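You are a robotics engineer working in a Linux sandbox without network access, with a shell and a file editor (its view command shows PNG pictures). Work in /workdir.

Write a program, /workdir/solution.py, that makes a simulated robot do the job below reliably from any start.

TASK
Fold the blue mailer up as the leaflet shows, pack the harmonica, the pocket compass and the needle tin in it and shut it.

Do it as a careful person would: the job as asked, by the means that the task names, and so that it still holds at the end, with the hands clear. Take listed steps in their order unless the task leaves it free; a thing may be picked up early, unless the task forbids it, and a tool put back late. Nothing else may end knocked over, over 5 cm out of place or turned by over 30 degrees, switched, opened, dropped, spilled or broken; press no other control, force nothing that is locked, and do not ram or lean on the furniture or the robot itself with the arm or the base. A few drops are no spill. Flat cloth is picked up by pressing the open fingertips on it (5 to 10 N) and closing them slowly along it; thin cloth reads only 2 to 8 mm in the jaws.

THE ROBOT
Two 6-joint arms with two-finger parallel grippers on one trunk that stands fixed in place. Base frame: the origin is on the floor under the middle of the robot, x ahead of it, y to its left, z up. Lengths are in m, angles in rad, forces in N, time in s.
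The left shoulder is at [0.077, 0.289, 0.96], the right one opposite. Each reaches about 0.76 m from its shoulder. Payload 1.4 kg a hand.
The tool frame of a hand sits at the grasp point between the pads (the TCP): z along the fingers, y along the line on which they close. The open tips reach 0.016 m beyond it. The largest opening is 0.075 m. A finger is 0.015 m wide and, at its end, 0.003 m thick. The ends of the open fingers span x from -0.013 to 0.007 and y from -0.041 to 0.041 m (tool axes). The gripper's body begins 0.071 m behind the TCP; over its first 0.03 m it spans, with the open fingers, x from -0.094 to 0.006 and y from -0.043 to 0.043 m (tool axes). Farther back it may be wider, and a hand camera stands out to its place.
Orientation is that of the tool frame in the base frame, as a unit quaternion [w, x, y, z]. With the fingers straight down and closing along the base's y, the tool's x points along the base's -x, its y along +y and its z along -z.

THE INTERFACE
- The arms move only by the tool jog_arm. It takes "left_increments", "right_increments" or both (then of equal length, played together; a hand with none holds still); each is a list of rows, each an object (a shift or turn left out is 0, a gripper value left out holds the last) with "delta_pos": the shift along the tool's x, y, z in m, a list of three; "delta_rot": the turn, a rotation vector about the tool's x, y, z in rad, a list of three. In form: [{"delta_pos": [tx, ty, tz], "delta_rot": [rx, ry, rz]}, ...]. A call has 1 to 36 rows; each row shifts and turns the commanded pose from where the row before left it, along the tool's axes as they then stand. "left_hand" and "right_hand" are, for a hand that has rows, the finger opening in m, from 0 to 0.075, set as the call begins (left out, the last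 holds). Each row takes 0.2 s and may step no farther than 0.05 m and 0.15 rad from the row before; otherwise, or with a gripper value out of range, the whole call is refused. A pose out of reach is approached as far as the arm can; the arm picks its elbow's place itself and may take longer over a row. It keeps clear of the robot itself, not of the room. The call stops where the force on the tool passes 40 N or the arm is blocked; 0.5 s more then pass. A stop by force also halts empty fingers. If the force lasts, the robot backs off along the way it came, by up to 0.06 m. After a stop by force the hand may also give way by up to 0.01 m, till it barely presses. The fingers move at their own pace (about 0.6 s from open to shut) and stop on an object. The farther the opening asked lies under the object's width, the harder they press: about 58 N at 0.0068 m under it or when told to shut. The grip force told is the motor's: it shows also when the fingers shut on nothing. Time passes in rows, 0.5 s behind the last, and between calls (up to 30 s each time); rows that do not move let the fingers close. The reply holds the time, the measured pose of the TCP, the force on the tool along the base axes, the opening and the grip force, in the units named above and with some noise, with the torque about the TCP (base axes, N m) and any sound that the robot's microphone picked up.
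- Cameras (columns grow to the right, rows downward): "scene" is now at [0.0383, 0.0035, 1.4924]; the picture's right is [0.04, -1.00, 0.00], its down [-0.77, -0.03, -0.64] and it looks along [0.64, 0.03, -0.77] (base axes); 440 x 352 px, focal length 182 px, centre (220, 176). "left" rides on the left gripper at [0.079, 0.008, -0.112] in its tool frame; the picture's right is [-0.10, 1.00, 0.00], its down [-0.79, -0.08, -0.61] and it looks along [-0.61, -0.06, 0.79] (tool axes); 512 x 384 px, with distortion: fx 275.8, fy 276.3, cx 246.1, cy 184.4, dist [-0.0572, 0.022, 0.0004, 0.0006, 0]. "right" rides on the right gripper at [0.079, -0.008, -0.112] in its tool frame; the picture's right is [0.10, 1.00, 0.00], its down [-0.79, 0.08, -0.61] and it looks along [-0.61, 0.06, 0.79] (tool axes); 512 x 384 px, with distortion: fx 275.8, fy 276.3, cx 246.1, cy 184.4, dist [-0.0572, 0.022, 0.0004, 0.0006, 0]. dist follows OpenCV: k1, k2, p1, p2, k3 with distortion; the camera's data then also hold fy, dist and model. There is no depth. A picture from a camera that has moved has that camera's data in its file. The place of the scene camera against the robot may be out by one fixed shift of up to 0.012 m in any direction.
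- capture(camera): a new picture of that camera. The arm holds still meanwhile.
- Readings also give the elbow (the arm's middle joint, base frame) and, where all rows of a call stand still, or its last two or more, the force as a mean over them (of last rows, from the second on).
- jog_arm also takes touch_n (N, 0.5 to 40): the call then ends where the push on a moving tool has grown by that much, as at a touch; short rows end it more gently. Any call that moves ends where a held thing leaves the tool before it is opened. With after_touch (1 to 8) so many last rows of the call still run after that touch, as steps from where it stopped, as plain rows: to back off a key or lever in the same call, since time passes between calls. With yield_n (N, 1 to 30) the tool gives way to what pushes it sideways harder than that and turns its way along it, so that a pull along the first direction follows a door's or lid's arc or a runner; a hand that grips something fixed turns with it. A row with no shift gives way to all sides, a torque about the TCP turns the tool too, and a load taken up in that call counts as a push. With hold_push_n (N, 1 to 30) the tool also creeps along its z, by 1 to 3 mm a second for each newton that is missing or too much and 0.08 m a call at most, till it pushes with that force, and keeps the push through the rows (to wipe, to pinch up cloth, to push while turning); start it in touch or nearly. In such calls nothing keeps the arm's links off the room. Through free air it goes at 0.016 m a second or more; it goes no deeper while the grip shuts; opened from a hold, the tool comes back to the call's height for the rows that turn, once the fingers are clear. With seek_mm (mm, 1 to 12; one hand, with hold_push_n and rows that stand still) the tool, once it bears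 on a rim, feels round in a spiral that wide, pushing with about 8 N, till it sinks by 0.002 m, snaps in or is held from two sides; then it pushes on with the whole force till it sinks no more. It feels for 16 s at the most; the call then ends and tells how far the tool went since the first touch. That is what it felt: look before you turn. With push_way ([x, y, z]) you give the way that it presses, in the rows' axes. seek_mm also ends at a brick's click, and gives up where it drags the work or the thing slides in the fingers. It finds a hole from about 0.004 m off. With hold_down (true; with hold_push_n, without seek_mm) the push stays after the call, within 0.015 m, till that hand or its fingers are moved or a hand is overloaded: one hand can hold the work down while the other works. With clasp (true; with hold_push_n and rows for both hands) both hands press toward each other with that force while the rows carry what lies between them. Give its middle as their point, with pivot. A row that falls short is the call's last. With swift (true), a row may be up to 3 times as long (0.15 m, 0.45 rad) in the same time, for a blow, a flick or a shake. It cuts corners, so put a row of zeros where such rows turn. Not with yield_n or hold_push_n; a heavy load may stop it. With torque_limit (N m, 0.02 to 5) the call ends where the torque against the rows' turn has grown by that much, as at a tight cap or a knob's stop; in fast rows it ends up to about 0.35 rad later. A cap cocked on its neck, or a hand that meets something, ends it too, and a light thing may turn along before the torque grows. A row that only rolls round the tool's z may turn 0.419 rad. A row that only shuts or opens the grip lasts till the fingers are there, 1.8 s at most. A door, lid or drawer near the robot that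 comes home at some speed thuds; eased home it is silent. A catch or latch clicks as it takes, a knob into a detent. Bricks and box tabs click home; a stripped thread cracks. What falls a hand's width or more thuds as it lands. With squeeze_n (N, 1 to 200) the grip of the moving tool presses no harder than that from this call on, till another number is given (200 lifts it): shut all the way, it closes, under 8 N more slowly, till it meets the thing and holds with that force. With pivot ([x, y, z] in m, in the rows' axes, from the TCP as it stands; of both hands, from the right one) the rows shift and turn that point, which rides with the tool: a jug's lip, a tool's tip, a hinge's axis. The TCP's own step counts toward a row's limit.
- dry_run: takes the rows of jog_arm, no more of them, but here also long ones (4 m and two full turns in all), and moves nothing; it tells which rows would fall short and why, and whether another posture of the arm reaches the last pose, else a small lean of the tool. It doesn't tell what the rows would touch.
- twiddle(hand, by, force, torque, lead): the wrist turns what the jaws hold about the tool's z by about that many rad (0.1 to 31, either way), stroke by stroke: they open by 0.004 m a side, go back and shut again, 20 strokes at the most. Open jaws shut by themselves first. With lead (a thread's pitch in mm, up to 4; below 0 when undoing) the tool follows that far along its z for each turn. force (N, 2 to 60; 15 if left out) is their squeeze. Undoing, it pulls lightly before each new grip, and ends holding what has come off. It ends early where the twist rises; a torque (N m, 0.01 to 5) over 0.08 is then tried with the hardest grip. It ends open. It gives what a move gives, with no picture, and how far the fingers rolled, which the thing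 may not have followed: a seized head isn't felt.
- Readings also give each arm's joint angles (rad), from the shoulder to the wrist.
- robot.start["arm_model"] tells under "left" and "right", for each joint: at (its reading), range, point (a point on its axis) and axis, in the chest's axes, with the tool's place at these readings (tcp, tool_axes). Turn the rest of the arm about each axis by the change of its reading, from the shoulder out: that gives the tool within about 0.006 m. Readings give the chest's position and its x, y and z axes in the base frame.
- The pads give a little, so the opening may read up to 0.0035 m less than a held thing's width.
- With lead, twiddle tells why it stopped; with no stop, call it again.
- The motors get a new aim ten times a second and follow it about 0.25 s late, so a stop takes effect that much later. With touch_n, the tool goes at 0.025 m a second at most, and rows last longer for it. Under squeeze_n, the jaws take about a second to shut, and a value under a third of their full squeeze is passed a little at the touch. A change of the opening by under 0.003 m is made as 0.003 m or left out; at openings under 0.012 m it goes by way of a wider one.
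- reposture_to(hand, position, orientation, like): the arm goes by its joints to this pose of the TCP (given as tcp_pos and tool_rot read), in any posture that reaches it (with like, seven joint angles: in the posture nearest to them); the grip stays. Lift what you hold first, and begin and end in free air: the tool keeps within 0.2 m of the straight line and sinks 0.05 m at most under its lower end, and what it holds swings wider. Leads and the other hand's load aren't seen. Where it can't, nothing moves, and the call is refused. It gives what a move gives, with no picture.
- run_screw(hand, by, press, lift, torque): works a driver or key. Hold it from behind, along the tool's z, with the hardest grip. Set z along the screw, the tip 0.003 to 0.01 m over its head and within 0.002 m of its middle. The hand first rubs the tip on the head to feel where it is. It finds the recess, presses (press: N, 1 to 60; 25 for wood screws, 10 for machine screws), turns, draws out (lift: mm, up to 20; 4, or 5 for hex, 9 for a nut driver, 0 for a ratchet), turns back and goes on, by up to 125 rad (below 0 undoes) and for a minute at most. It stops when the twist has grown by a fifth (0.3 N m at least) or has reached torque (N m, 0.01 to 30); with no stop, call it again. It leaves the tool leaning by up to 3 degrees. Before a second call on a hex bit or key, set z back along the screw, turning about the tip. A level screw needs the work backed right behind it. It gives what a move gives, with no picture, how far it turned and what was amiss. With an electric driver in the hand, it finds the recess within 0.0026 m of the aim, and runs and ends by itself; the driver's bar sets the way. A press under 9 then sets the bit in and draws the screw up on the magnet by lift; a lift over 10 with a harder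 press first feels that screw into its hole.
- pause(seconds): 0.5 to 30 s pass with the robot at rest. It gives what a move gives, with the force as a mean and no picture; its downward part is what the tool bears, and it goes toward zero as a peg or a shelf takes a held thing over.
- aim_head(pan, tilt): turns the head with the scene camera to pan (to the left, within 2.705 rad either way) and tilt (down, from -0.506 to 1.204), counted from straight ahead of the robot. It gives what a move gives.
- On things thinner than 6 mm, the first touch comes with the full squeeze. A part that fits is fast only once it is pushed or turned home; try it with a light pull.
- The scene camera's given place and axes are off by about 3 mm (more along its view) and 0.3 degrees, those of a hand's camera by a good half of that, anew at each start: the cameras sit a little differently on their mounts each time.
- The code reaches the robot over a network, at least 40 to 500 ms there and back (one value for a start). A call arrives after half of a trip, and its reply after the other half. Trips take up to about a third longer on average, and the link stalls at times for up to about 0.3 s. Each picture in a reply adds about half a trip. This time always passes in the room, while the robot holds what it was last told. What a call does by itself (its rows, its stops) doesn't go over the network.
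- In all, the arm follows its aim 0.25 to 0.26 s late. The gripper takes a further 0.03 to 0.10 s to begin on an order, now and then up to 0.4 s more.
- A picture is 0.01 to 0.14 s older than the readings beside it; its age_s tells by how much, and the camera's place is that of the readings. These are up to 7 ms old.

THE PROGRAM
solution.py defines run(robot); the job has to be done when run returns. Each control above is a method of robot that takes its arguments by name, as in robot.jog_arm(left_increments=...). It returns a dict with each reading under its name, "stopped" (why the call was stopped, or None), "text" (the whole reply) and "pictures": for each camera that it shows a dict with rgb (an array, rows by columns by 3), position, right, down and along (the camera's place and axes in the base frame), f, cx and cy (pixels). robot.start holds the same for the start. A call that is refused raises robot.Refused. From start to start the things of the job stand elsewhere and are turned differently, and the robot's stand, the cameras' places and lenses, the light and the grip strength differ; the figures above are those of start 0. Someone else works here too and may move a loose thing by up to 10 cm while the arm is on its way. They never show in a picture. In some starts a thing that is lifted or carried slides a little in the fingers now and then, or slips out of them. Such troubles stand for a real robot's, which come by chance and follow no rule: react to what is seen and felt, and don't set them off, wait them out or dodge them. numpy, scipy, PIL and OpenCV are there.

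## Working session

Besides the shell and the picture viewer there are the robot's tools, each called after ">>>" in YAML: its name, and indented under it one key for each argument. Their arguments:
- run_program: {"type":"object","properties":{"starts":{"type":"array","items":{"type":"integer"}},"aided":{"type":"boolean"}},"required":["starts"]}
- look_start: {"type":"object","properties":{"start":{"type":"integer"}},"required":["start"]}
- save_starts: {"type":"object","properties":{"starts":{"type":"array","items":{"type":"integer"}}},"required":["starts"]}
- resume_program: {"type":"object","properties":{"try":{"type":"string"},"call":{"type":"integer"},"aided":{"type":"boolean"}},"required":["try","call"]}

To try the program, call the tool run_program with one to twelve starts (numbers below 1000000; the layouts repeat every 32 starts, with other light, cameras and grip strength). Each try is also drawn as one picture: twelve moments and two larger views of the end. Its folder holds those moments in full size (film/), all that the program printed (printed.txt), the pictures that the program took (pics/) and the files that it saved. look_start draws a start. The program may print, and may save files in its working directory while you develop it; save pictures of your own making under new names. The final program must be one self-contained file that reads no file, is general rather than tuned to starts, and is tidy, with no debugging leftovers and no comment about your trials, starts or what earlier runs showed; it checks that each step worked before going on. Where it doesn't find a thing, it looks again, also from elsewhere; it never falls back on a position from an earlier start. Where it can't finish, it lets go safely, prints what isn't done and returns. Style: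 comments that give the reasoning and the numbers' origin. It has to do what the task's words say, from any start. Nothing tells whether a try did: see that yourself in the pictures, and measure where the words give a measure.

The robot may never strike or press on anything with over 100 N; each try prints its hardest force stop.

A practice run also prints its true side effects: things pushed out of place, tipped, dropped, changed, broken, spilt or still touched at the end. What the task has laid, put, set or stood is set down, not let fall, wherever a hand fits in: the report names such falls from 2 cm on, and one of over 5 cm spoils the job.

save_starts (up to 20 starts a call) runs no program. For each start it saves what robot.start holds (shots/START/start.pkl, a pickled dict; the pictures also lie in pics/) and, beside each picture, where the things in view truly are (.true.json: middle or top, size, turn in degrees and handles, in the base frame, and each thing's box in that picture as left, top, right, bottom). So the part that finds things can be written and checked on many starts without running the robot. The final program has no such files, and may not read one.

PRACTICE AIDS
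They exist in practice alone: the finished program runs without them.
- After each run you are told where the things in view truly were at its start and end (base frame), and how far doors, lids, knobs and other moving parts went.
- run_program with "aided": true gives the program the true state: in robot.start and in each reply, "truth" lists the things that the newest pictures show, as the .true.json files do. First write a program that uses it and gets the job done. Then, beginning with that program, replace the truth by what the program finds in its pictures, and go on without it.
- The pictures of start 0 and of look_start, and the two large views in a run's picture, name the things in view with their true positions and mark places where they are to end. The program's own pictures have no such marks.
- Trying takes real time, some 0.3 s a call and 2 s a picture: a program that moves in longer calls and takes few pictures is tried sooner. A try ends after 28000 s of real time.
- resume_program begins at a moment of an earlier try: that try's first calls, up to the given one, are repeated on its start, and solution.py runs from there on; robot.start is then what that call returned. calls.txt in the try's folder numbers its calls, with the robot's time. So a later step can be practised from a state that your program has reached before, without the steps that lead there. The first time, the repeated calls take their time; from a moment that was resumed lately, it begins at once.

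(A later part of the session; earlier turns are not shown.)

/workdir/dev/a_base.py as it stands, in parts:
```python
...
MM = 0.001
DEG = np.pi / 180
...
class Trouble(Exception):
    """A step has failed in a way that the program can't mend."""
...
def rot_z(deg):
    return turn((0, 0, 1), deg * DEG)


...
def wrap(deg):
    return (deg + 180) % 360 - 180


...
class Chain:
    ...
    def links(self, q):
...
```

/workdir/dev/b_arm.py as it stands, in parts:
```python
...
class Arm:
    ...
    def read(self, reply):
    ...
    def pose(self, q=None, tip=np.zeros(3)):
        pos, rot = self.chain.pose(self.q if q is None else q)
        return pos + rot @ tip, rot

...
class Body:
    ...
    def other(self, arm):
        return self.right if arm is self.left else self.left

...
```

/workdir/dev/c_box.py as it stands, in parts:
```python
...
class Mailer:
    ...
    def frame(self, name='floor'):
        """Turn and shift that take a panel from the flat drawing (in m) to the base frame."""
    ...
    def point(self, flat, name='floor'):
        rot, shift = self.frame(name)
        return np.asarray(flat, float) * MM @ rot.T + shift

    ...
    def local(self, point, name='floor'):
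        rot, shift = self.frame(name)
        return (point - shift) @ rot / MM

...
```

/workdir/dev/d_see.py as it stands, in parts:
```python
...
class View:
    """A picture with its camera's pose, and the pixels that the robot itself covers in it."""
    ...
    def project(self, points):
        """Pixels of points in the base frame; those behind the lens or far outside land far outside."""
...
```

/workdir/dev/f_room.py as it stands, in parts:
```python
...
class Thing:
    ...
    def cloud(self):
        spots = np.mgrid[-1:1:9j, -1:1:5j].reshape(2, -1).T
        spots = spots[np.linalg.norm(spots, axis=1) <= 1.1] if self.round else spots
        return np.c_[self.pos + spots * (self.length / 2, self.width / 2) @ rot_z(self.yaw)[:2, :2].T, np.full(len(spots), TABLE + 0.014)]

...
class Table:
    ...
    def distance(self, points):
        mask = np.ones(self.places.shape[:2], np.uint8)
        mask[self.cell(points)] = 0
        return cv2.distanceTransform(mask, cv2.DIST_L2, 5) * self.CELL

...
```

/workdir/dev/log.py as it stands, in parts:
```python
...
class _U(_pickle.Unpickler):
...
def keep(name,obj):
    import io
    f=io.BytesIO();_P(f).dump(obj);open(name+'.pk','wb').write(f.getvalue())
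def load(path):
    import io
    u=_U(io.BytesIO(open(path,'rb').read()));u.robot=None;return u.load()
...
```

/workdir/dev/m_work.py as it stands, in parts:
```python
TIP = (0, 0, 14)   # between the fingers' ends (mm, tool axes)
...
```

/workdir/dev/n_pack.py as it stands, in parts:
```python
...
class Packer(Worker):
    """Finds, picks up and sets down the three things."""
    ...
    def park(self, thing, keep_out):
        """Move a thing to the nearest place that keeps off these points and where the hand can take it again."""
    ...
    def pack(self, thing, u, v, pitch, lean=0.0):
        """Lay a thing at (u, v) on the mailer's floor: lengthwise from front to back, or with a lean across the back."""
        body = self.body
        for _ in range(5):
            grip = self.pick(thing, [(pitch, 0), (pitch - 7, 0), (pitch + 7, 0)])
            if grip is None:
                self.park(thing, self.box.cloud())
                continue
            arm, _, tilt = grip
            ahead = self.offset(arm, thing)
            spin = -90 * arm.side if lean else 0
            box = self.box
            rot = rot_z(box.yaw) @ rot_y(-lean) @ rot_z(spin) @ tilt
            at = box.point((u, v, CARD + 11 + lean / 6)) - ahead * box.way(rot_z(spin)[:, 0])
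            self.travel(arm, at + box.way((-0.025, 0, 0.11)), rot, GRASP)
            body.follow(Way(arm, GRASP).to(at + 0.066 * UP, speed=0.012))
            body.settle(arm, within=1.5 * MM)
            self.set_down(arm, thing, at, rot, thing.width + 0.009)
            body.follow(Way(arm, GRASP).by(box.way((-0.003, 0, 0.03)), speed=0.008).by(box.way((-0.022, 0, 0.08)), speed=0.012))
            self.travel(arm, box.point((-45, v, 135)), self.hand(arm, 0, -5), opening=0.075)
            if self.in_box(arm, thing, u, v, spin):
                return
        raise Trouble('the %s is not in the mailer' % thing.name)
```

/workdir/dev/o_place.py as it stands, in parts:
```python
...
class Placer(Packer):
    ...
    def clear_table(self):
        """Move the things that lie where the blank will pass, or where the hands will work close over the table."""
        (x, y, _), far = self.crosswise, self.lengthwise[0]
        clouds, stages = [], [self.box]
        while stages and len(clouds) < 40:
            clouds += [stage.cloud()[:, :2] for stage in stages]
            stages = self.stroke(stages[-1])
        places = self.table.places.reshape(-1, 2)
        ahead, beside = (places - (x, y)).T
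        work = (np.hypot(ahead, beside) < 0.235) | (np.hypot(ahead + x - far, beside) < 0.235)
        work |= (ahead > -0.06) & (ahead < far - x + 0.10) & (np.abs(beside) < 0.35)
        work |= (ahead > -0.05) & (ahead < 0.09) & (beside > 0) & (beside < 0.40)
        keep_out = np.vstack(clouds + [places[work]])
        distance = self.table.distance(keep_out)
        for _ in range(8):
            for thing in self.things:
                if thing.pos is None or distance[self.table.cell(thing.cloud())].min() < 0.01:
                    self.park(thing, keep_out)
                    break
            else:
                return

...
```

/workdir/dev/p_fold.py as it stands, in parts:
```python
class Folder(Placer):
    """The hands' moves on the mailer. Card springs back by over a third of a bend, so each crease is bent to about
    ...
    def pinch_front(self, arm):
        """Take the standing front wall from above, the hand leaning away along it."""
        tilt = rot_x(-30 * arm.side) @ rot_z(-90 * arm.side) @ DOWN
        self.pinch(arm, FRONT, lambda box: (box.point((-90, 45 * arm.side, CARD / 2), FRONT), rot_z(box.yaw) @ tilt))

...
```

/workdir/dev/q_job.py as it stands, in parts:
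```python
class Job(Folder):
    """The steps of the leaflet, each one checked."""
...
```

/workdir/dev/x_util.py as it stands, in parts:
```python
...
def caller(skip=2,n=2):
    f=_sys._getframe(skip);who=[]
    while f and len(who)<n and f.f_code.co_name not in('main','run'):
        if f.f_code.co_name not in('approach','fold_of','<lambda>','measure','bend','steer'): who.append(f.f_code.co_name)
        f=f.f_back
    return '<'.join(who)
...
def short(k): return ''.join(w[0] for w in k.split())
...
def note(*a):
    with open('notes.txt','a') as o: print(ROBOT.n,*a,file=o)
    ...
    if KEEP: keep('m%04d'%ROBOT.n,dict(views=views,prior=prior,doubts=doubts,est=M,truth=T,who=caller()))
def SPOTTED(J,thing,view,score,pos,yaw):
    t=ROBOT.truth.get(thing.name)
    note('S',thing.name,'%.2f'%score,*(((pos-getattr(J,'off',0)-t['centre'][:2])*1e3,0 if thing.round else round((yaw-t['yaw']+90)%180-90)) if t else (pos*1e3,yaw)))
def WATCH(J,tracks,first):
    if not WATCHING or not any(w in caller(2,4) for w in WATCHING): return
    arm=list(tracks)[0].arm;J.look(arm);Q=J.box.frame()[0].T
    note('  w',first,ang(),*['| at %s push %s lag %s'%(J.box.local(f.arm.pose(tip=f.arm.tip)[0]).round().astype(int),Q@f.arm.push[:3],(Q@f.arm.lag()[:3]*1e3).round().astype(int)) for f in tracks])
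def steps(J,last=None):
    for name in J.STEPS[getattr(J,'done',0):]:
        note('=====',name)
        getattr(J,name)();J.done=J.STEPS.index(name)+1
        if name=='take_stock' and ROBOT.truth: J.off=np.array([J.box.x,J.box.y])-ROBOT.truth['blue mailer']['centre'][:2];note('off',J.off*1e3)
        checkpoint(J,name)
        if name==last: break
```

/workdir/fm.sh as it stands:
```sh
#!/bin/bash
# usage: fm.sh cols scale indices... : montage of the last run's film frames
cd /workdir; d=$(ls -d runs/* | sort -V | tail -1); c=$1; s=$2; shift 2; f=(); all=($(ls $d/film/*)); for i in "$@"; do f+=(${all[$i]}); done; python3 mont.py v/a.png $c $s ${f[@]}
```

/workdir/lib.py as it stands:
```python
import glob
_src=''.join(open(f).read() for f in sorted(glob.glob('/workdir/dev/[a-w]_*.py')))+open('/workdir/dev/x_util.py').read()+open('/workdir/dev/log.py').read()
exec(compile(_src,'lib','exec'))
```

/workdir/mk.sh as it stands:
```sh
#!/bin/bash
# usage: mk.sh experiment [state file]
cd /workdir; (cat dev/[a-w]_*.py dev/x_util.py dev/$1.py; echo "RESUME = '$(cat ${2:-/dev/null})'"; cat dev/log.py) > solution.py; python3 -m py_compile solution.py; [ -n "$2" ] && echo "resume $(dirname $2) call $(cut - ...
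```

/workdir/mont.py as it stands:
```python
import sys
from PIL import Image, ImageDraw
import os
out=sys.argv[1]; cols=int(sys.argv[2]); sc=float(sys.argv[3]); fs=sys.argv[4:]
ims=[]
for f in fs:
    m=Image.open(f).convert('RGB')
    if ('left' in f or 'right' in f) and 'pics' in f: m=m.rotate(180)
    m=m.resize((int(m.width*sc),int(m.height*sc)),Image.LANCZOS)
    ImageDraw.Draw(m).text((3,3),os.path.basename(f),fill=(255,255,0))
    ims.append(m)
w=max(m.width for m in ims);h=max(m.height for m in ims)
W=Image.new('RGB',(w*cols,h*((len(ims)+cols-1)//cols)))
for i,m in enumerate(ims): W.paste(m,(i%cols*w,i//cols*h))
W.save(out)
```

```bash
cd /workdir; d=$(ls -d runs/* | sort -V | tail -1); cat $d/notes.txt
```

```text
0 ===== take_stock
83    calibration: median miss 0.09 px, 3591 marks
83    found harmonica 0.40 [ 410. -270.] 10
83    found pocket compass 0.47 [ 428. -372.] 0.0
83    found needle tin 0.50 [590. 411.] -80
83    edge 0.285 C 0.410 -0.030 span [-520.  520.]
83 off [-0.5 -0. ]
83 == checkpoint take_stock t 105.4
83 ===== clear_table
88 S harmonica 0.26 [ 3.5 -5. ] 8
111    found harmonica 0.41 [ 407. -273.] 10
116 S harmonica 0.32 [ 3.5 -4. ] 6
139    found harmonica 0.40 [ 410. -273.] 10
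143 S harmonica 0.27 [ -33.5 -117. ] -89
165    found harmonica 0.42 [ 410. -273.] 10
169 S harmonica 0.27 [ -33.5 -116. ] -89
192    found harmonica 0.43 [ 407. -273.] 10
192 TROUBLE the harmonica could not be picked up @ pick:1285<park:1314<clear_table:1440<steps:2001
```

```bash
cd /workdir; d=runs/059_start24; ls $d/pics | tr '\n' ' ' | sed 's/[0-9a-z_]*json //g'; python3 mont.py v/a.png 3 1.2 $(ls $d/pics/*png | sed -n '26,32p' | tail -6)
```

```text
000_left.000_left.png 000_right.000_right.png 000_scene.000_scene.png 005_scene.005_scene.png 008_left.008_left.png 012_left.012_left.png 015_left.015_left.png 019_left.019_left.png 022_left.022_left.png 026_left.026_left.png 029_left.029_left.png 034_left.034_left.png 039_left.039_left.png 043_left.043_left.png 046_left.046_left.png 050_left.050_left.png 056_right.056_right.png 059_right.059_right.png 063_right.063_right.png 067_right.067_right.png 072_right.072_right.png 075_right.075_right.png 079_right.079_right.png 084_right.084_right.png 089_right.089_right.png 094_right.094_right.png 098_right.098_right.png 106_right.106_right.png 111_left.111_left.png 114_left.114_left.png 118_left.118_left.png 123_right.123_right.png 127_right.127_right.png 132_right.132_right.png 139_right.139_right.png 144_left.144_left.png 148_left.148_left.png 152_left.152_left.png 157_right.157_right.png 161_right.161_right.png 164_right.164_right.png 170_right.170_right.png 174_left.174_left.png 178_left.178_left.png 181_left.181_left.png 185_right.185_right.png 189_right.189_right.png 193_right.193_right.png 199_right.199_right.png 203_left.203_left.png 208_left.208_left.png 211_left.211_left.png 215_right.215_right.png 220_right.220_right.png 223_right.223_right.png 
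```

View /workdir/v/a.png

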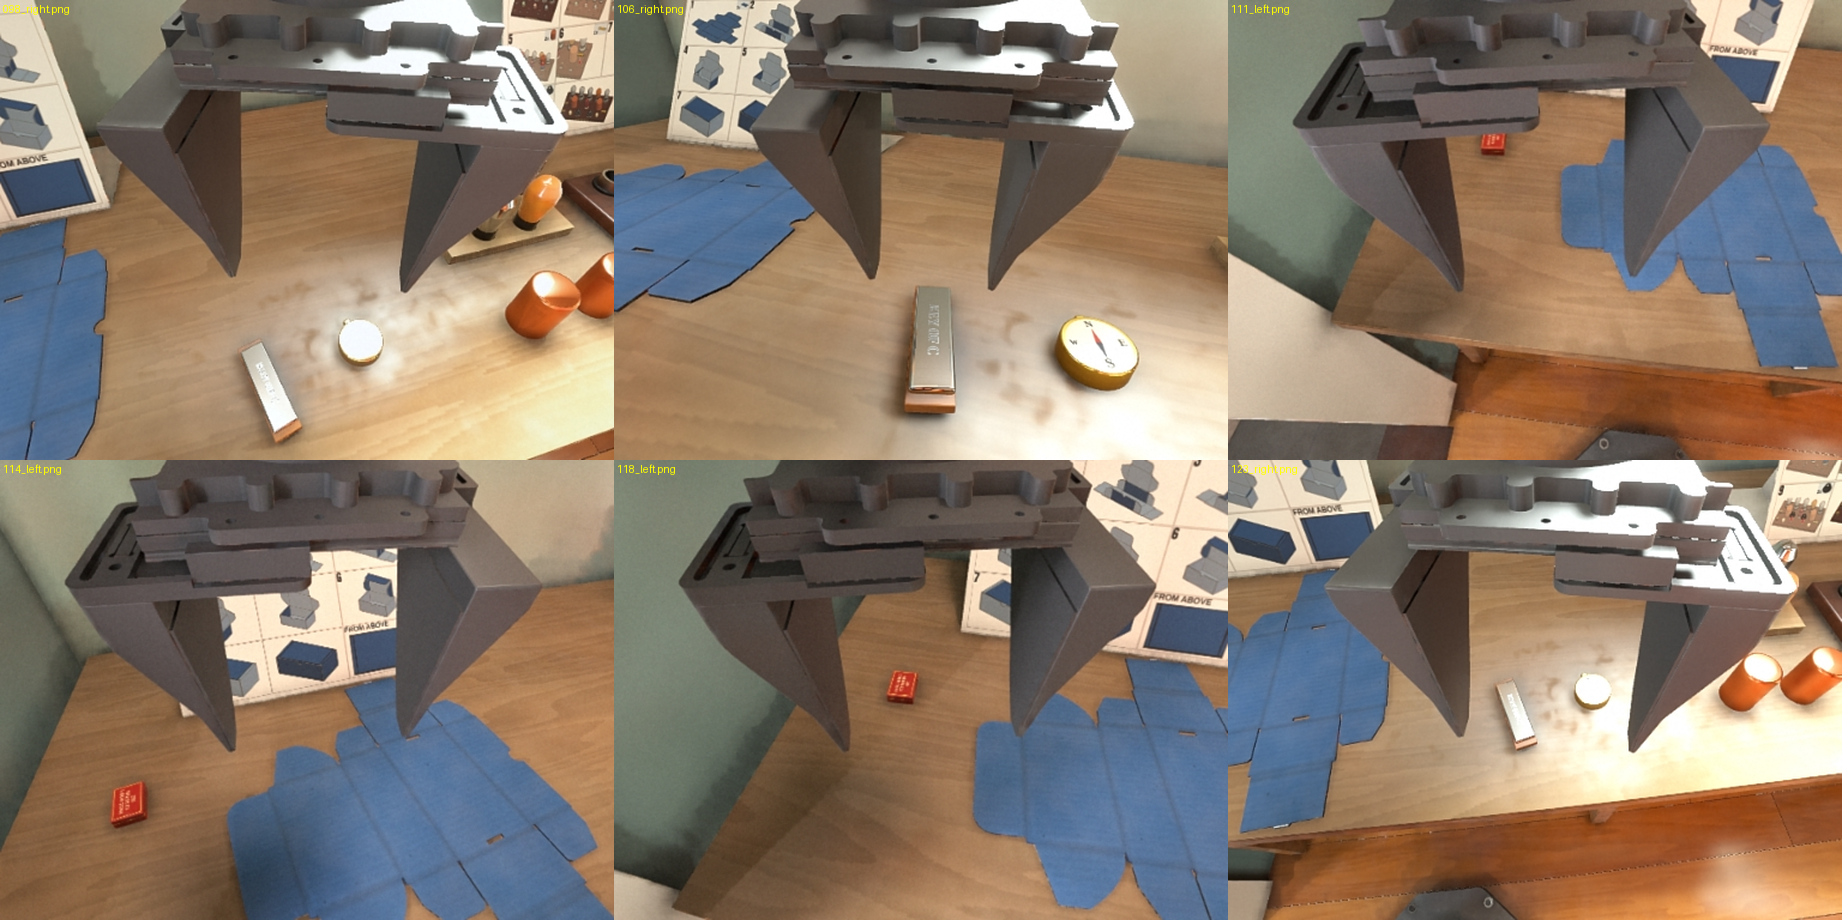

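```bash
cd /workdir; cat >> dev/x_util.py <<'EOF'
CHEAT=True
def tthing(J,thing):
    t=ROBOT.truth[thing.name];pos=np.array(t['centre'][:2])+getattr(J,'off',0)
    if thing.round: return pos-0.003*rot_z(t['yaw']+90)[:2,0],wrap(t['yaw']+90)
    return pos,(t['yaw']+90)%180-90
_spot,_find=Packer.spot,Packer.find_things
def _spot2(J,arm,thing):
    J.before=thing.pos,thing.yaw;ok=_spot(J,arm,thing)
    if CHEAT and ROBOT.truth: thing.pos,thing.yaw=tthing(J,thing);return True
    return ok
def _find2(J,things,views,tints):
    _find(J,things,views,tints)
    if ROBOT.truth:
        if not hasattr(J,'off'): J.off=np.array([J.box.x,J.box.y])-ROBOT.truth['blue mailer']['centre'][:2];note('off',J.off*1e3)
        note('F',*[(short(t.name),None if t.pos is None else ((t.pos-tthing(J,t)[0])*1e3).round()) for t in things if t.name in ROBOT.truth])
    if KEEP: keep('f%04d'%ROBOT.n,dict(views=views,box=J.box,truth={t.name:tthing(J,t) for t in things if t.name in ROBOT.truth}))
    if CHEAT and ROBOT.truth:
        for t in things: t.pos,t.yaw=tthing(J,t)
Packer.spot,Packer.find_things=_spot2,_find2
def SPOTTED(J,thing,view,score,pos,yaw):
    T=tthing(J,thing) if thing.name in ROBOT.truth else None
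    note('S',thing.name,'%.2f'%score,*(((pos-T[0])*1e3,0 if thing.round else round((yaw-T[1]+90)%180-90)) if T else (pos*1e3,yaw)))
    if KEEP: keep('s%04d'%ROBOT.n,dict(view=view,box=J.box,name=thing.name,before=J.before,truth=T))
EOF
python3 - <<'EOF'
s=open('/workdir/dev/x_util.py').read()
a=s.index('def SPOTTED');b=s.index('def WATCH')
s=s[:a]+s[b:]
s=s.replace("""        if name=='take_stock' and ROBOT.truth: J.off=np.array([J.box.x,J.box.y])-ROBOT.truth['blue mailer']['centre'][:2];note('off',J.off*1e3)\n""","")
open('/workdir/dev/x_util.py','w').write(s)
EOF
./mk.sh e1
```

```text
(no output)
```

>>> run_program:
  starts: [24]
  aided: true

```text
start 24: the program crashed; ended at 124 s after 91 calls; force stops 0; side effects: sold harmonica is still touched; picture: runs/060_start24/film.png
truly, at the start (base frame, m): blue mailer middle [0.516, 0.025, 0.741], turned 5.0 degrees; harmonica middle [0.409, -0.269, 0.748], turned -166.0 degrees; blue mailer inside top [0.515, 0.029, 0.743], turned 5.0 degrees; pocket compass middle [0.431, -0.373, 0.748], turned -74.0 degrees; needle tin middle [0.592, 0.411, 0.748], turned -175.0 degrees; blue mailer left front ear middle [0.416, -0.067, 0.741], turned to -0.0 degrees (shut 90.0, open 0.0); blue mailer left inner wall middle [0.328, 0.007, 0.741], turned to -0.0 degrees (shut 90.0, open 0.0); blue mailer left wall top middle [0.362, 0.01, 0.741], turned to -0.0 degrees (shut 90.0, open 0.0); blue mailer left outer wall middle [0.396, 0.013, 0.741], turned to -0.0 degrees (shut 90.0, open 0.0); blue mailer front wall middle [0.524, -0.058, 0.741], turned to 0.0 degrees (shut 90.0, open 0.0); blue mailer left back ear middle [0.401, 0.096, 0.741], turned to 0.0 degrees (shut 90.0, open 0.0);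 blue mailer left lid wing middle [0.401, 0.179, 0.741], turned to 0.0 degrees (shut 90.0, open 0.0); blue mailer back wall middle [0.508, 0.107, 0.741], turned to -0.0 degrees (shut 90.0, open 0.0); blue mailer lid middle [0.5, 0.188, 0.741], turned to -0.0 degrees (shut 90.0, open 0.0); blue mailer right front ear middle [0.63, -0.047, 0.741], turned to -0.0 degrees (shut 90.0, open 0.0); blue mailer tuck flap middle [0.493, 0.266, 0.741], turned to -0.0 degrees (shut 90.0, open 0.0)
truly, at the end (base frame, m): blue mailer middle [0.516, 0.025, 0.741], turned 5.0 degrees; harmonica middle [0.404, -0.27, 0.776], turned -166.0 degrees; blue mailer inside top [0.515, 0.029, 0.743], turned 5.0 degrees; pocket compass middle [0.431, -0.373, 0.748], turned -74.0 degrees; needle tin middle [0.592, 0.411, 0.748], turned -175.0 degrees; blue mailer left front ear middle [0.416, -0.067, 0.741], turned to -0.0 degrees (shut 90.0, open 0.0); blue mailer front wall middle [0.524, -0.058, 0.741], turned to 0.0 degrees (shut 90.0, open 0.0); blue mailer left wall top middle [0.362, 0.01, 0.741], turned to -0.0 degrees (shut 90.0, open 0.0); blue mailer left outer wall middle [0.396, 0.013, 0.741], turned to -0.0 degrees (shut 90.0, open 0.0); blue mailer left inner wall middle [0.328, 0.007, 0.741], turned to -0.0 degrees (shut 90.0, open 0.0); blue mailer left lid wing middle [0.401, 0.179, 0.741], turned to 0.0 degrees (shut 90.0, open 0.0); copper shield can middle [0.405, -0.57, 0.773], turned -90.0 degrees; blue mailer tuck flap middle [0.493, 0.266, 0.741], turned to -0.0 degrees (shut 90.0, open 0.0); blue mailer right front ear middle [0.63, -0.047, 0.741], turned to -0.0 degrees (shut 90.0, open 0.0); blue mailer lid middle [0.5, 0.188, 0.741], turned to -0.0 degrees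 (shut 90.0, open 0.0); blue mailer left back ear middle [0.401, 0.096, 0.741], turned to 0.0 degrees (shut 90.0, open 0.0)
truly, parts that move: blue mailer left front ear turns from 90 (shut) to 0 (open) degrees: -0 at the start, -0 to -0 on the way, -0 at the end; blue mailer left inner wall turns from 90 (shut) to 0 (open) degrees: -0 at the start, -0 to -0 on the way, -0 at the end; blue mailer left wall top turns from 90 (shut) to 0 (open) degrees: -0 at the start, -0 to -0 on the way, -0 at the end; blue mailer left outer wall turns from 90 (shut) to 0 (open) degrees: -0 at the start, -0 to -0 on the way, -0 at the end; blue mailer front wall turns from 90 (shut) to 0 (open) degrees: 0 at the start, 0 to 0 on the way, 0 at the end; blue mailer left back ear turns from 90 (shut) to 0 (open) degrees: 0 at the start, 0 to 0 on the way, 0 at the end; blue mailer left lid wing turns from 90 (shut) to 0 (open) degrees: 0 at the start, 0 to 0 on the way, 0 at the end; blue mailer back wall turns from 90 (shut) to 0 (open) degrees: -0 at the start, -0 to -0 on the way, -0 at the end
Traceback (most recent call last):
  File "solution.py", line 2096, in run
    try: main(job)
         ~~~~^^^^^
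  File "solution.py", line 2025, in main
    steps(J)
    ~~~~~^^^
  File "solution.py", line 1998, in steps
    getattr(J,name)();J.done=J.STEPS.index(name)+1
    ~~~~~~~~~~~~~~~^^
  File "solution.py", line 1440, in clear_table
    self.park(thing, keep_out)
    ~~~~~~~~~^^^^^^^^^^^^^^^^^
  File "solution.py", line 1319, in park
    taken = table.distance(np.vstack([keep_out] + [other.cloud() for other in self.things if other.pos is not None]))
                           ~~~~~~~~~^^^^^^^^^^^^^^^^^^^^^^^^^^^^^^^^^^^^^^^^^^^^^^^^^^^^^^^^^^^^^^^^^^^^^^^^^^^^^^^^
ValueError: all the input array dimensions except for the concatenation axis must match exactly, but along dimension 1, the array at index 0 has size 2 and the array at index 1 has size 3
```

```bash
cd /workdir; d=$(ls -d runs/* | sort -V | tail -1); cat $d/notes.txt
```

```text
0 ===== take_stock
81    calibration: median miss 0.08 px, 3571 marks
81    found harmonica 0.37 [ 410. -270.] 10
81    found pocket compass 0.47 [ 428. -612.] 0.0
81    found needle tin 0.47 [578. 411.] -90
81 off [-0.7  0.2]
81 F ('h', array([ 2., -1.])) ('pc', array([   1., -238.])) ('nt', array([-13.,  -0.]))
81    edge 0.285 C 0.410 -0.030 span [-520.  520.]
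81 == checkpoint take_stock t 103.3
81 ===== clear_table
85 S harmonica 0.32 [ -27. -116.] -82
91    pick harmonica right gap 26.6
```

```bash
cd /workdir; python3 - <<'EOF'
s=open('dev/o_place.py').read()
s=s.replace("clouds += [stage.cloud()[:, :2] for stage in stages]","clouds += [stage.cloud() for stage in stages]")
s=s.replace("keep_out = np.vstack(clouds + [places[work]])\n        distance = self.table.distance(keep_out)","keep_out = np.vstack([cloud[:, :2] for cloud in clouds] + [places[work]])\n        distance = self.table.distance(keep_out)")
open('dev/o_place.py','w').write(s)
s=open('dev/n_pack.py').read()
s=s.replace("np.vstack([keep_out] + [other.cloud() for other","np.vstack([keep_out] + [other.cloud()[:, :2] for other")
s=s.replace("self.park(thing, self.box.cloud())","self.park(thing, self.box.cloud()[:, :2])")
open('dev/n_pack.py','w').write(s)
EOF
cat > mock.py <<'EOF'
# kinematic dry run of the whole job from a saved state: python3 mock.py runs/X/state_name.txt ...
exec(open('/workdir/lib.py').read())
import io,time,sys,traceback,builtins
def loadstate(path,robot=None):
    n,blob=open(path).read().split();u=_U(io.BytesIO(_zlib.decompress(_b64.b64decode(blob))));u.robot=robot;return u.load()
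class Mock:
    truth={};n=0;last={}
    def pause(s,**k): pass
def send(body,rows,openings=None,**k):
    ROBOT.n+=1;ROBOT.rows+=len(next(iter(rows.values())))
    for a,o in (openings or {}).items(): a.opening=a.gap=float(o)
    for a in rows:
        a.q=a.q_aim.copy()
        m=np.minimum(a.q-a.chain.low,a.chain.high-a.q).min()/DEG
        if m<2: print('   limit',a.hand,'%.1f'%m,np.round(a.q/DEG),caller(3,3))
    if k.get('squeeze_n')==2: body.heard='click'
Body.send=send
Body.settle=lambda s,*a,**k:None
Job.measure=lambda s,*a,**k:None
Job.spot=lambda s,*a:True
Job.offset=lambda s,*a:0.0
Job.in_box=lambda s,*a:True
Job.holds=lambda s,*a:True
_close=Folder.close_on
def close_on(s,arm,name):
    try: _close(s,arm,name)
    except Trouble:
        pos, rot = arm.pose(arm.q_aim, np.array(TIP) * MM)
        s.held = name, s.box.local(pos, name), s.box.frame(name)[0].T @ rot
Job.close_on=close_on
def print(*a,**k):
    if not str(a[0]).startswith(('   pinch','   seat','   pick')): builtins.print(*a,**k)
def dry(J,first=None,last=None):
    global ROBOT;ROBOT=J.robot=J.body.robot=Mock();ROBOT.rows=0
    for name in J.STEPS[J.done:]:
        t=time.time();n=ROBOT.n
        try: getattr(J,name)()
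        except Trouble as e:
            print('TROUBLE',name,e,'<'.join('%s:%d'%(f.name,f.lineno) for f in traceback.extract_tb(e.__traceback__)[:0:-1]));return False
        if VERB: print('==',name,ROBOT.n-n,'calls %.1fs'%(time.time()-t))
        if name==last: break
    return True
VERB=True
if __name__=='__main__':
    for p in sys.argv[1:]:
        print('####',p);dry(loadstate(p))
EOF
python3 mock.py runs/060_start24/state_take_stock.txt
```

```text
#### runs/060_start24/state_take_stock.txt
   park harmonica [ 403.7 -269.9] [ 380. -440.]
   park pocket compass [ 423.1 -371.6] [ 480. -430.]
== clear_table 20 calls 0.2s
== place_blank 5 calls 0.1s
== start_front 35 calls 0.2s
== start_tuck 17 calls 0.2s
== fold_back 54 calls 0.2s
== fold_front 30 calls 0.4s
== turn_round 7 calls 0.1s
== right_ears 61 calls 0.2s
== left_ears 66 calls 0.3s
== right_side 67 calls 0.3s
== left_side 68 calls 0.3s
== pack_all 37 calls 1.2s
== fold_wings 79 calls 0.7s
== shut 46 calls 0.3s
```

```bash
cd /workdir; ./mk.sh e1 runs/060_start24/state_take_stock.txt
```

```text
resume runs/060_start24 call 81
```

>>> resume_program:
  try: "runs/060_start24"
  call: 81
  aided: true

```text
start 24: the program ran to its end; ended at 632 s after 371 calls; force stops 1, the hardest at 40 N; side effects: none; picture: runs/061_start24/film.png
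truly, at the start (base frame, m): blue mailer middle [0.516, 0.025, 0.741], turned 5.0 degrees; harmonica middle [0.409, -0.269, 0.748], turned -166.0 degrees; blue mailer inside top [0.515, 0.029, 0.743], turned 5.0 degrees; pocket compass middle [0.431, -0.373, 0.748], turned -74.0 degrees; needle tin middle [0.592, 0.411, 0.748], turned -175.0 degrees; blue mailer left front ear middle [0.416, -0.067, 0.741], turned to -0.0 degrees (shut 90.0, open 0.0); blue mailer left inner wall middle [0.328, 0.007, 0.741], turned to -0.0 degrees (shut 90.0, open 0.0); blue mailer left wall top middle [0.362, 0.01, 0.741], turned to -0.0 degrees (shut 90.0, open 0.0); blue mailer left outer wall middle [0.396, 0.013, 0.741], turned to -0.0 degrees (shut 90.0, open 0.0); blue mailer front wall middle [0.524, -0.058, 0.741], turned to 0.0 degrees (shut 90.0, open 0.0); blue mailer left back ear middle [0.401, 0.096, 0.741], turned to 0.0 degrees (shut 90.0, open 0.0); blue mailer left lid wing middle [0.401, 0.179, 0.741], turned to 0.0 degrees (shut 90.0, open 0.0); blue mailer back wall middle [0.508, 0.107, 0.741], turned to -0.0 degrees (shut 90.0, open 0.0); blue mailer lid middle [0.5, 0.188, 0.741], turned to -0.0 degrees (shut 90.0, open 0.0); blue mailer right front ear middle [0.63, -0.047, 0.741], turned to -0.0 degrees (shut 90.0, open 0.0); blue mailer tuck flap middle [0.493, 0.266, 0.741], turned to -0.0 degrees (shut 90.0, open 0.0)
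truly, at the end (base frame, m): blue mailer middle [0.422, -0.031, 0.741], turned -90.0 degrees; harmonica middle [0.38, -0.437, 0.748], turned 157.0 degrees; blue mailer inside top [0.426, -0.031, 0.743], turned -90.0 degrees; pocket compass middle [0.482, -0.426, 0.748], turned -66.0 degrees; needle tin middle [0.592, 0.411, 0.748], turned -175.0 degrees; blue mailer right front ear middle [0.39, -0.117, 0.773], turned to 86.7 degrees (shut 90.0, open 0.0); blue mailer right wall top middle [0.421, -0.186, 0.742], turned to -0.0 degrees (shut 90.0, open 0.0); blue mailer right inner wall middle [0.421, -0.22, 0.742], turned to -0.0 degrees (shut 90.0, open 0.0); blue mailer right outer wall middle [0.421, -0.151, 0.742], turned to 0.1 degrees (shut 90.0, open 0.0); blue mailer right back ear middle [0.462, -0.117, 0.777], turned to 86.0 degrees (shut 90.0, open 0.0); blue mailer front wall middle [0.368, -0.031, 0.773], turned to 85.9 degrees (shut 90.0, open 0.0); blue mailer right lid wing middle [0.516, -0.131, 0.845], turned to -0.3 degrees (shut 90.0, open 0.0); blue mailer back wall middle [0.484, -0.031, 0.771], turned to 70.5 degrees (shut 90.0, open 0.0); blue mailer lid middle [0.516, -0.031, 0.846], turned to -6.9 degrees (shut 90.0, open 0.0); blue mailer left front ear middle [0.365, 0.077, 0.771], turned to -8.4 degrees (shut 90.0, open 0.0); blue mailer tuck flap middle [0.542, -0.031, 0.918], turned to 19.4 degrees (shut 90.0, open 0.0)
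truly, parts that move: blue mailer left front ear turns from 90 (shut) to 0 (open) degrees: -0 at the start, -20.2 to -0 on the way, -8.4 at the end; blue mailer left inner wall turns from 90 (shut) to 0 (open) degrees: -0 at the start, -0 to -0 on the way, -0 at the end; blue mailer left wall top turns from 90 (shut) to 0 (open) degrees: -0 at the start, -0 to -0 on the way, -0 at the end; blue mailer left outer wall turns from 90 (shut) to 0 (open) degrees: -0 at the start, -0 to 0.7 on the way, 0.6 at the end; blue mailer front wall turns from 90 (shut) to 0 (open) degrees: 0 at the start, 0 to 143.7 on the way, 85.9 at the end; blue mailer left back ear turns from 90 (shut) to 0 (open) degrees: 0 at the start, -27.9 to 0.3 on the way, -12.9 at the end; blue mailer left lid wing turns from 90 (shut) to 0 (open) degrees: 0 at the start, 0 to 0.2 on the way, 0.1 at the end; blue mailer back wall turns from 90 (shut) to 0 (open) degrees: -0 at the start, -0 to 146.3 on the way, 70.5 at the end
TROUBLE a row fell short @ send:344<follow:364<travel:1071<approach:1492<pinch:1521<pinch_front:1544<left_ears:1846<steps:1998
```

```bash
cd /workdir; d=$(ls -d runs/* | sort -V | tail -1); cat $d/notes.txt
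```

```text
81 ===== clear_table
85 S harmonica 0.33 [ -25. -116.] -86
93    pick harmonica right gap 26.6
93    park harmonica [ 405.1 -270.1] [ 380. -440.]
102 S harmonica 0.37 [-4.3 -2.2] 0
106 S pocket compass 0.24 [-2. -1.] 0
115    pick pocket compass right gap 46.8
115    park pocket compass [ 421.2 -371.8] [ 480. -430.]
124 S pocket compass 0.26 [-0.5  1. ] 0
124 == checkpoint clear_table t None
124 ===== place_blank
131 M slide<place_blank err -0 -0 0.4 (prior 0 0 0.5)  misfit 0.01
137 M slide<place_blank err -1 -0 0.3 (prior -13 -11 -2.0)  misfit 0.01
144 M slide<place_blank err -0 -0 0.4 (prior -1 -0 0.3)  misfit 0.01
150 M slide<place_blank err -0 -0 0.6 (prior -8 -6 -1.0)  misfit 0.01
150 == checkpoint place_blank t None
150 ===== start_front
156 M hold<start_front err 0 -1 0.5 (prior -0 -0 0.6)  misfit 0.00
166 M lift<start_flap err -1 0 0.5 (prior 0 -1 0.5)  misfit 0.01
183 M start_flap<start_front err -0 2 0.6 (prior -1 0 0.5) fw=20(-4) misfit 0.01
185 == checkpoint start_front t 241.5
185 ===== start_tuck
191 M hold<start_tuck err -1 1 0.5 (prior -0 2 0.6) fw=20 misfit 0.00
199 M lift<start_flap err -3 0 0.1 (prior -1 1 0.5) fw=20 misfit 0.00
217 M start_flap<start_tuck err -2 -1 0.5 (prior -3 0 0.1) fw=20 tf=16 misfit 0.00
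218 == checkpoint start_tuck t 282.5
218 ===== fold_back
224 M hold<fold_back err -1 1 0.4 (prior -2 -1 0.5) fw=20 tf=16 misfit 0.00
235 M scoop<raise_lid err -1 -1 0.5 (prior -1 1 0.4) fw=20 tf=16 misfit 0.00
244    >> 311.7 stopped in row 1 (right hand): the force on the tool passed its limit at 40 N (the readings are from after the stop); the commanded pose is now the measured one
246    pinch tuck flap left 2.0
273 M push_back_wall<fold_back err -1 -2 0.2 (prior -1 -3 0.5) fw=20 bw=42 tf=16 misfit 0.00
287    >> 371.4 the right forearm leant on something, up to 5 N
288    >> 372.6 the right forearm leant on something, up to 4 N
289    >> 373.7 the right forearm leant on something, up to 5 N
290    >> 374.9 the right forearm leant on something, up to 5 N
293    >> 392.9 the right forearm leant on something, up to 5 N
294    >> 394.0 the right forearm leant on something, up to 4 N
301 M fold_back<steps err -1 2 -0.1 (prior -1 -0 -0.8) fw=20 bw=86(-3) l=-7(+8) tf=20(-10) lbe=-13(+13) rbe=-13(+12) misfit 0.00
301 == checkpoint fold_back t None
301 ===== fold_front
308 M hold<fold_front err 0 1 -0.2 (prior -1 2 -0.1) fw=20 bw=86(-3) l=-7(+7) tf=20 lbe=-13(+13) rbe=-13(+12) misfit 0.01
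319 M tilt_up<fold_front err -3 1 -0.2 (prior 0 1 -0.2) fw=20 bw=85(-4) l=-7(+7) tf=20 lbe=-13(+13) rbe=-13(+11) misfit 0.04
351 M fold_front<steps err -1 0 -0.0 (prior -5 -2 -2.2) fw=86(+3) bw=85(-3) l=-7(+6) tf=20 lfe=-9(+6) lbe=-13(+13) rfe=-9(+9) rbe=-13(+10) misfit 0.02
351 == checkpoint fold_front t None
351 ===== turn_round
358 M pinch<pinch_front err -1 -0 0.3 (prior -1 0 -0.0) fw=86(+3) bw=85(-3) l=-7(+6) tf=20(-3) lfe=-9(+5) lbe=-13(+13) rfe=-9(+9) rbe=-13(+9) misfit 0.02
368    pinch front wall left 2.4
371 == checkpoint turn_round t 510.1
371 ===== right_ears
378 M push_flap<fold_ears err -1 -0 0.3 (prior -2 -0 0.0) fw=90(+3) bw=80(-3) l=-7(+6) tf=20(-4) lfe=-9 lbe=-13(+13) rfe=-9(+9) rbe=-13 misfit 0.01
415 M push_flap<fold_ears err -2 -1 0.5 (prior 0 -0 0.3) fw=90(+4) bw=80(-3) l=-7(+4) tf=20 lfe=-8 lbe=-13(+13) rfe=87(-3) rbe=-13 misfit 0.01
451 == checkpoint right_ears t 629.7
451 ===== left_ears
452    >> 631.5 right hand out of reach, approached as far as the arm can: row 5 (row 5: the arm would meet the robot's body; short by 0.004 m and 0.0 rad)
452    .. right ahead 120 mm 100 deg [ 34.   5. -45.  56.  23. -80.]
452 TROUBLE a row fell short @ send:344<follow:364<travel:1071<approach:1492<pinch:1521<pinch_front:1544<left_ears:1846<steps:1998
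```

```bash
cd /workdir; cat > t1.py <<'EOF'
exec(open('mock.py').read().split("if __name__")[0])
J=loadstate('runs/061_start24/state_right_ears.txt')
ROBOT=J.robot=J.body.robot=Mock();ROBOT.rows=0
f=Body.follow
def follow(s,*ways,**k):
    for q,_,_ in ways[0].steps:
        p,r,pts,_=ways[0].arm.chain.links(q);print(np.round(q/DEG),p*1e3,pts[2]*1e3,pts[3]*1e3,pts[4]*1e3)
    raise Trouble('x')
Body.follow=follow
try: J.pinch_front(J.right)
except Trouble: pass
print(J.right.chain.low/DEG,J.right.chain.high/DEG,J.right.chain.point)
EOF
python3 t1.py; tail -3 runs/061_start24/calls.txt | cut -c1-300; ./fm.sh 4 0.7 4 5 6 7 8 9 10 11
```

```text
[ -5.  31. 132. -17.  44.  22.] [ 417.4 -201.7  807.5] [ 208.9 -317.8 1186.5] [ 341.  -330.4  971.9] [ 415.3 -337.4  933.5]
[ -6.  27. 138. -18.  43.  20.] [ 390.2 -204.9  809.8] [ 192.7 -318.9 1195.2] [ 315.1 -333.   975. ] [ 388.5 -341.3  935.2]
[ -7.  23. 145. -19.  43.  19.] [ 362.3 -207.   811.5] [ 176.  -319.4 1202.8] [ 288.4 -334.5  977.4] [ 360.9 -344.1  936.3]
[ -8.  19. 151. -21.  42.  18.] [ 333.8 -207.9  812.5] [ 158.8 -319.2 1209.2] [ 261.1 -334.9  979.1] [ 332.6 -345.7  936.7]
[ -9.  15. 158. -22.  41.  16.] [ 304.7 -207.6  812.9] [ 141.3 -318.3 1214.5] [ 233.3 -334.1  980.1] [ 303.8 -346.2  936.3]
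[ -7.  15. 155. -19.  43.  12.] [ 309.2 -205.8  810.9] [ 141.2 -315.6 1214.6] [ 243.3 -330.1  984.4] [ 313.4 -340.   939.3]
[ -6.  14. 153. -15.  44.   7.] [ 313.6 -203.7  809.6] [ 141.  -312.9 1214.8] [ 253.1 -325.5  989.1] [ 322.6 -333.2  942.7]
[ -4.  14. 151. -12.  45.   2.] [ 317.8 -201.5  808.9] [ 140.8 -310.2 1214.9] [ 262.6 -320.3  994.1] [ 331.4 -325.9  946.5]
[ -2.  14. 148.  -8.  46.  -3.] [ 321.9 -199.2  808.8] [ 140.4 -307.5 1215. ] [ 271.7 -314.5  999.6] [ 339.7 -318.1  950.7]
[ -1.  14. 146.  -5.  48.  -7.] [ 325.9 -196.6  809.3] [ 140.  -304.9 1215.1] [ 280.4 -308.3 1005.5] [ 347.6 -309.7  955.3]
[  1.  14. 144.  -1.  49. -12.] [ 329.7 -193.9  810.5] [ 139.5 -302.3 1215.2] [ 288.7 -301.5 1011.7] [ 354.9 -301.   960.3]
[  3.  14. 142.   2.  50. -17.] [ 333.3 -191.   812.4] [ 139.  -299.7 1215.4] [ 296.4 -294.2 1018.3] [ 361.7 -291.8  965.7]
[  5.  14. 139.   5.  51. -21.] [ 336.8 -187.8  814.9] [ 138.3 -297.1 1215.5] [ 303.7 -286.4 1025.2] [ 367.9 -282.2  971.4]
[  6.  14. 137.   9.  53. -26.] [ 340.  -184.4  818. ] [ 137.6 -294.6 1215.6] [ 310.5 -278.3 1032.5] [ 373.5 -272.3  977.5]
[  8.  14. 135.  12.  54. -31.] [ 343.  -180.8  821.7] [ 136.8 -292.1 1215.7] [ 316.6 -269.7 1040.1] [ 378.5 -262.   983.9]
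[ 10.  13. 132.  16.  55. -35.] [ 345.8 -177.   826.1] [ 136.  -289.7 1215.8] [ 322.2 -260.9 1048. ] [ 382.7 -251.5  990.7]
[ 11.  13. 130.  19.  56. -40.] [ 348.2 -172.9  831.1] [ 135.  -287.3 1215.9] [ 327.1 -251.7 1056.2] [ 386.3 -240.7  997.8]
[ 13.  13. 128.  23.  58. -45.] [ 350.4 -168.6  836.6] [ 134.1 -285.  1216. ] [ 331.3 -242.2 1064.6] [ 389.1 -229.8 1005.1]
[ 15.  13. 125.  26.  59. -49.] [ 352.2 -164.   842.7] [ 133.  -282.6 1216.1] [ 334.9 -232.6 1073.4] [ 391.3 -218.7 1012.8]
[ 16.  13. 123.  30.  60. -54.] [ 353.7 -159.2  849.3] [ 131.9 -280.4 1216.2] [ 337.8 -222.8 1082.4] [ 392.6 -207.5 1020.7]
[ 18.  13. 121.  33.  61. -59.] [ 354.7 -154.1  856.5] [ 130.7 -278.2 1216.4] [ 340.  -212.8 1091.6] [ 393.3 -196.3 1028.9]
[ 20.  13. 118.  37.  62. -63.] [ 355.4 -148.9  864.1] [ 129.4 -276.  1216.5] [ 341.5 -202.8 1101. ] [ 393.1 -185.1 1037.3]
[ 22.  13. 116.  40.  64. -68.] [ 355.5 -143.4  872.2] [ 128.1 -273.9 1216.6] [ 342.2 -192.7 1110.6] [ 392.2 -174.  1045.9]
[ 23.  15. 115.  38.  64. -67.] [ 362.4 -132.2  864.9] [ 138.3 -267.6 1213.6] [ 348.4 -182.1 1103.2] [ 398.7 -161.9 1039.1]
[ 24.  18. 113.  36.  64. -65.] [ 368.8 -120.7  857.1] [ 148.1 -260.9 1210. ] [ 354.1 -171.3 1095.2] [ 404.6 -149.6 1031.8]
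[-148.  -88.    2.  -88.    2. -118.] [173. 118. 175.  88. 178. 118.] [[ 0.1 -0.3  0.9]
 [ 0.1 -0.3  1. ]
 [ 0.1 -0.3  1.2]
 [ 0.3 -0.1  1.2]
 [ 0.4 -0.1  1.1]
 [ 0.3 -0.1  1.1]]
450 626.4 s jog_arm
451 629.7 s jog_arm
452 631.5 s jog_arm
```

View /workdir/v/a.png

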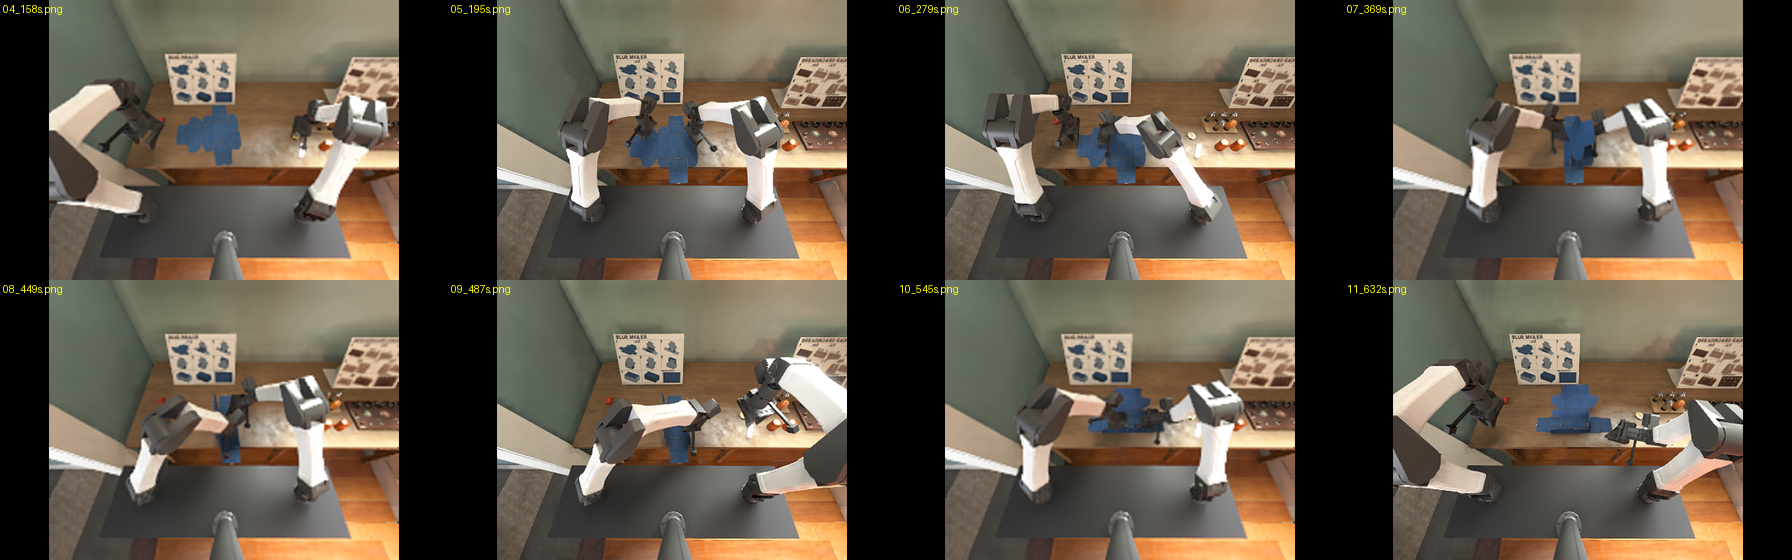

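```bash
cd /workdir; cat > t2.py <<'EOF'
exec(open('lib.py').read())
import pickle
ims=[]
for s in (24,12,2):
    S_=pickle.load(open('shots/%d/start.pkl'%s,'rb'))
    class FR: start=S_
    J=Job(FR());v=View(J.eyes[None],S_['pictures']['scene'],[])
    print(S_['chest position'],J.left.chain.point[:2].round(4).tolist(),v.pos.round(3).tolist())
    im=cv2.resize(v.rgb[:,:,::-1],None,fx=2,fy=2,interpolation=cv2.INTER_CUBIC)
    for z,c in((0.87,(0,255,255)),):
        for x in(0.05,0.1,0.15,0.2):
            px=v.project(np.array([[x,y,z] for y in np.linspace(-.5,.5,11)]))*2
            for p in px: cv2.circle(im,tuple(int(a) for a in p),2,c,-1)
    ims.append(im[300:])
cv2.imwrite('v/a.png',np.vstack(ims))
EOF
python3 t2.py
```

```text
[-0.0, 0.0, 0.9601] [[0.06, 0.3, 0.9192], [0.0754, 0.2873, 0.9601]] [0.03, 0.002, 1.482]
[-0.0, 0.0, 0.9602] [[0.06, 0.3, 0.9193], [0.0765, 0.2887, 0.9602]] [0.035, -0.003, 1.488]
[-0.0002, 0.0, 0.9601] [[0.0598, 0.3, 0.9192], [0.0789, 0.2941, 0.9601]] [0.027, 0.01, 1.48]
```

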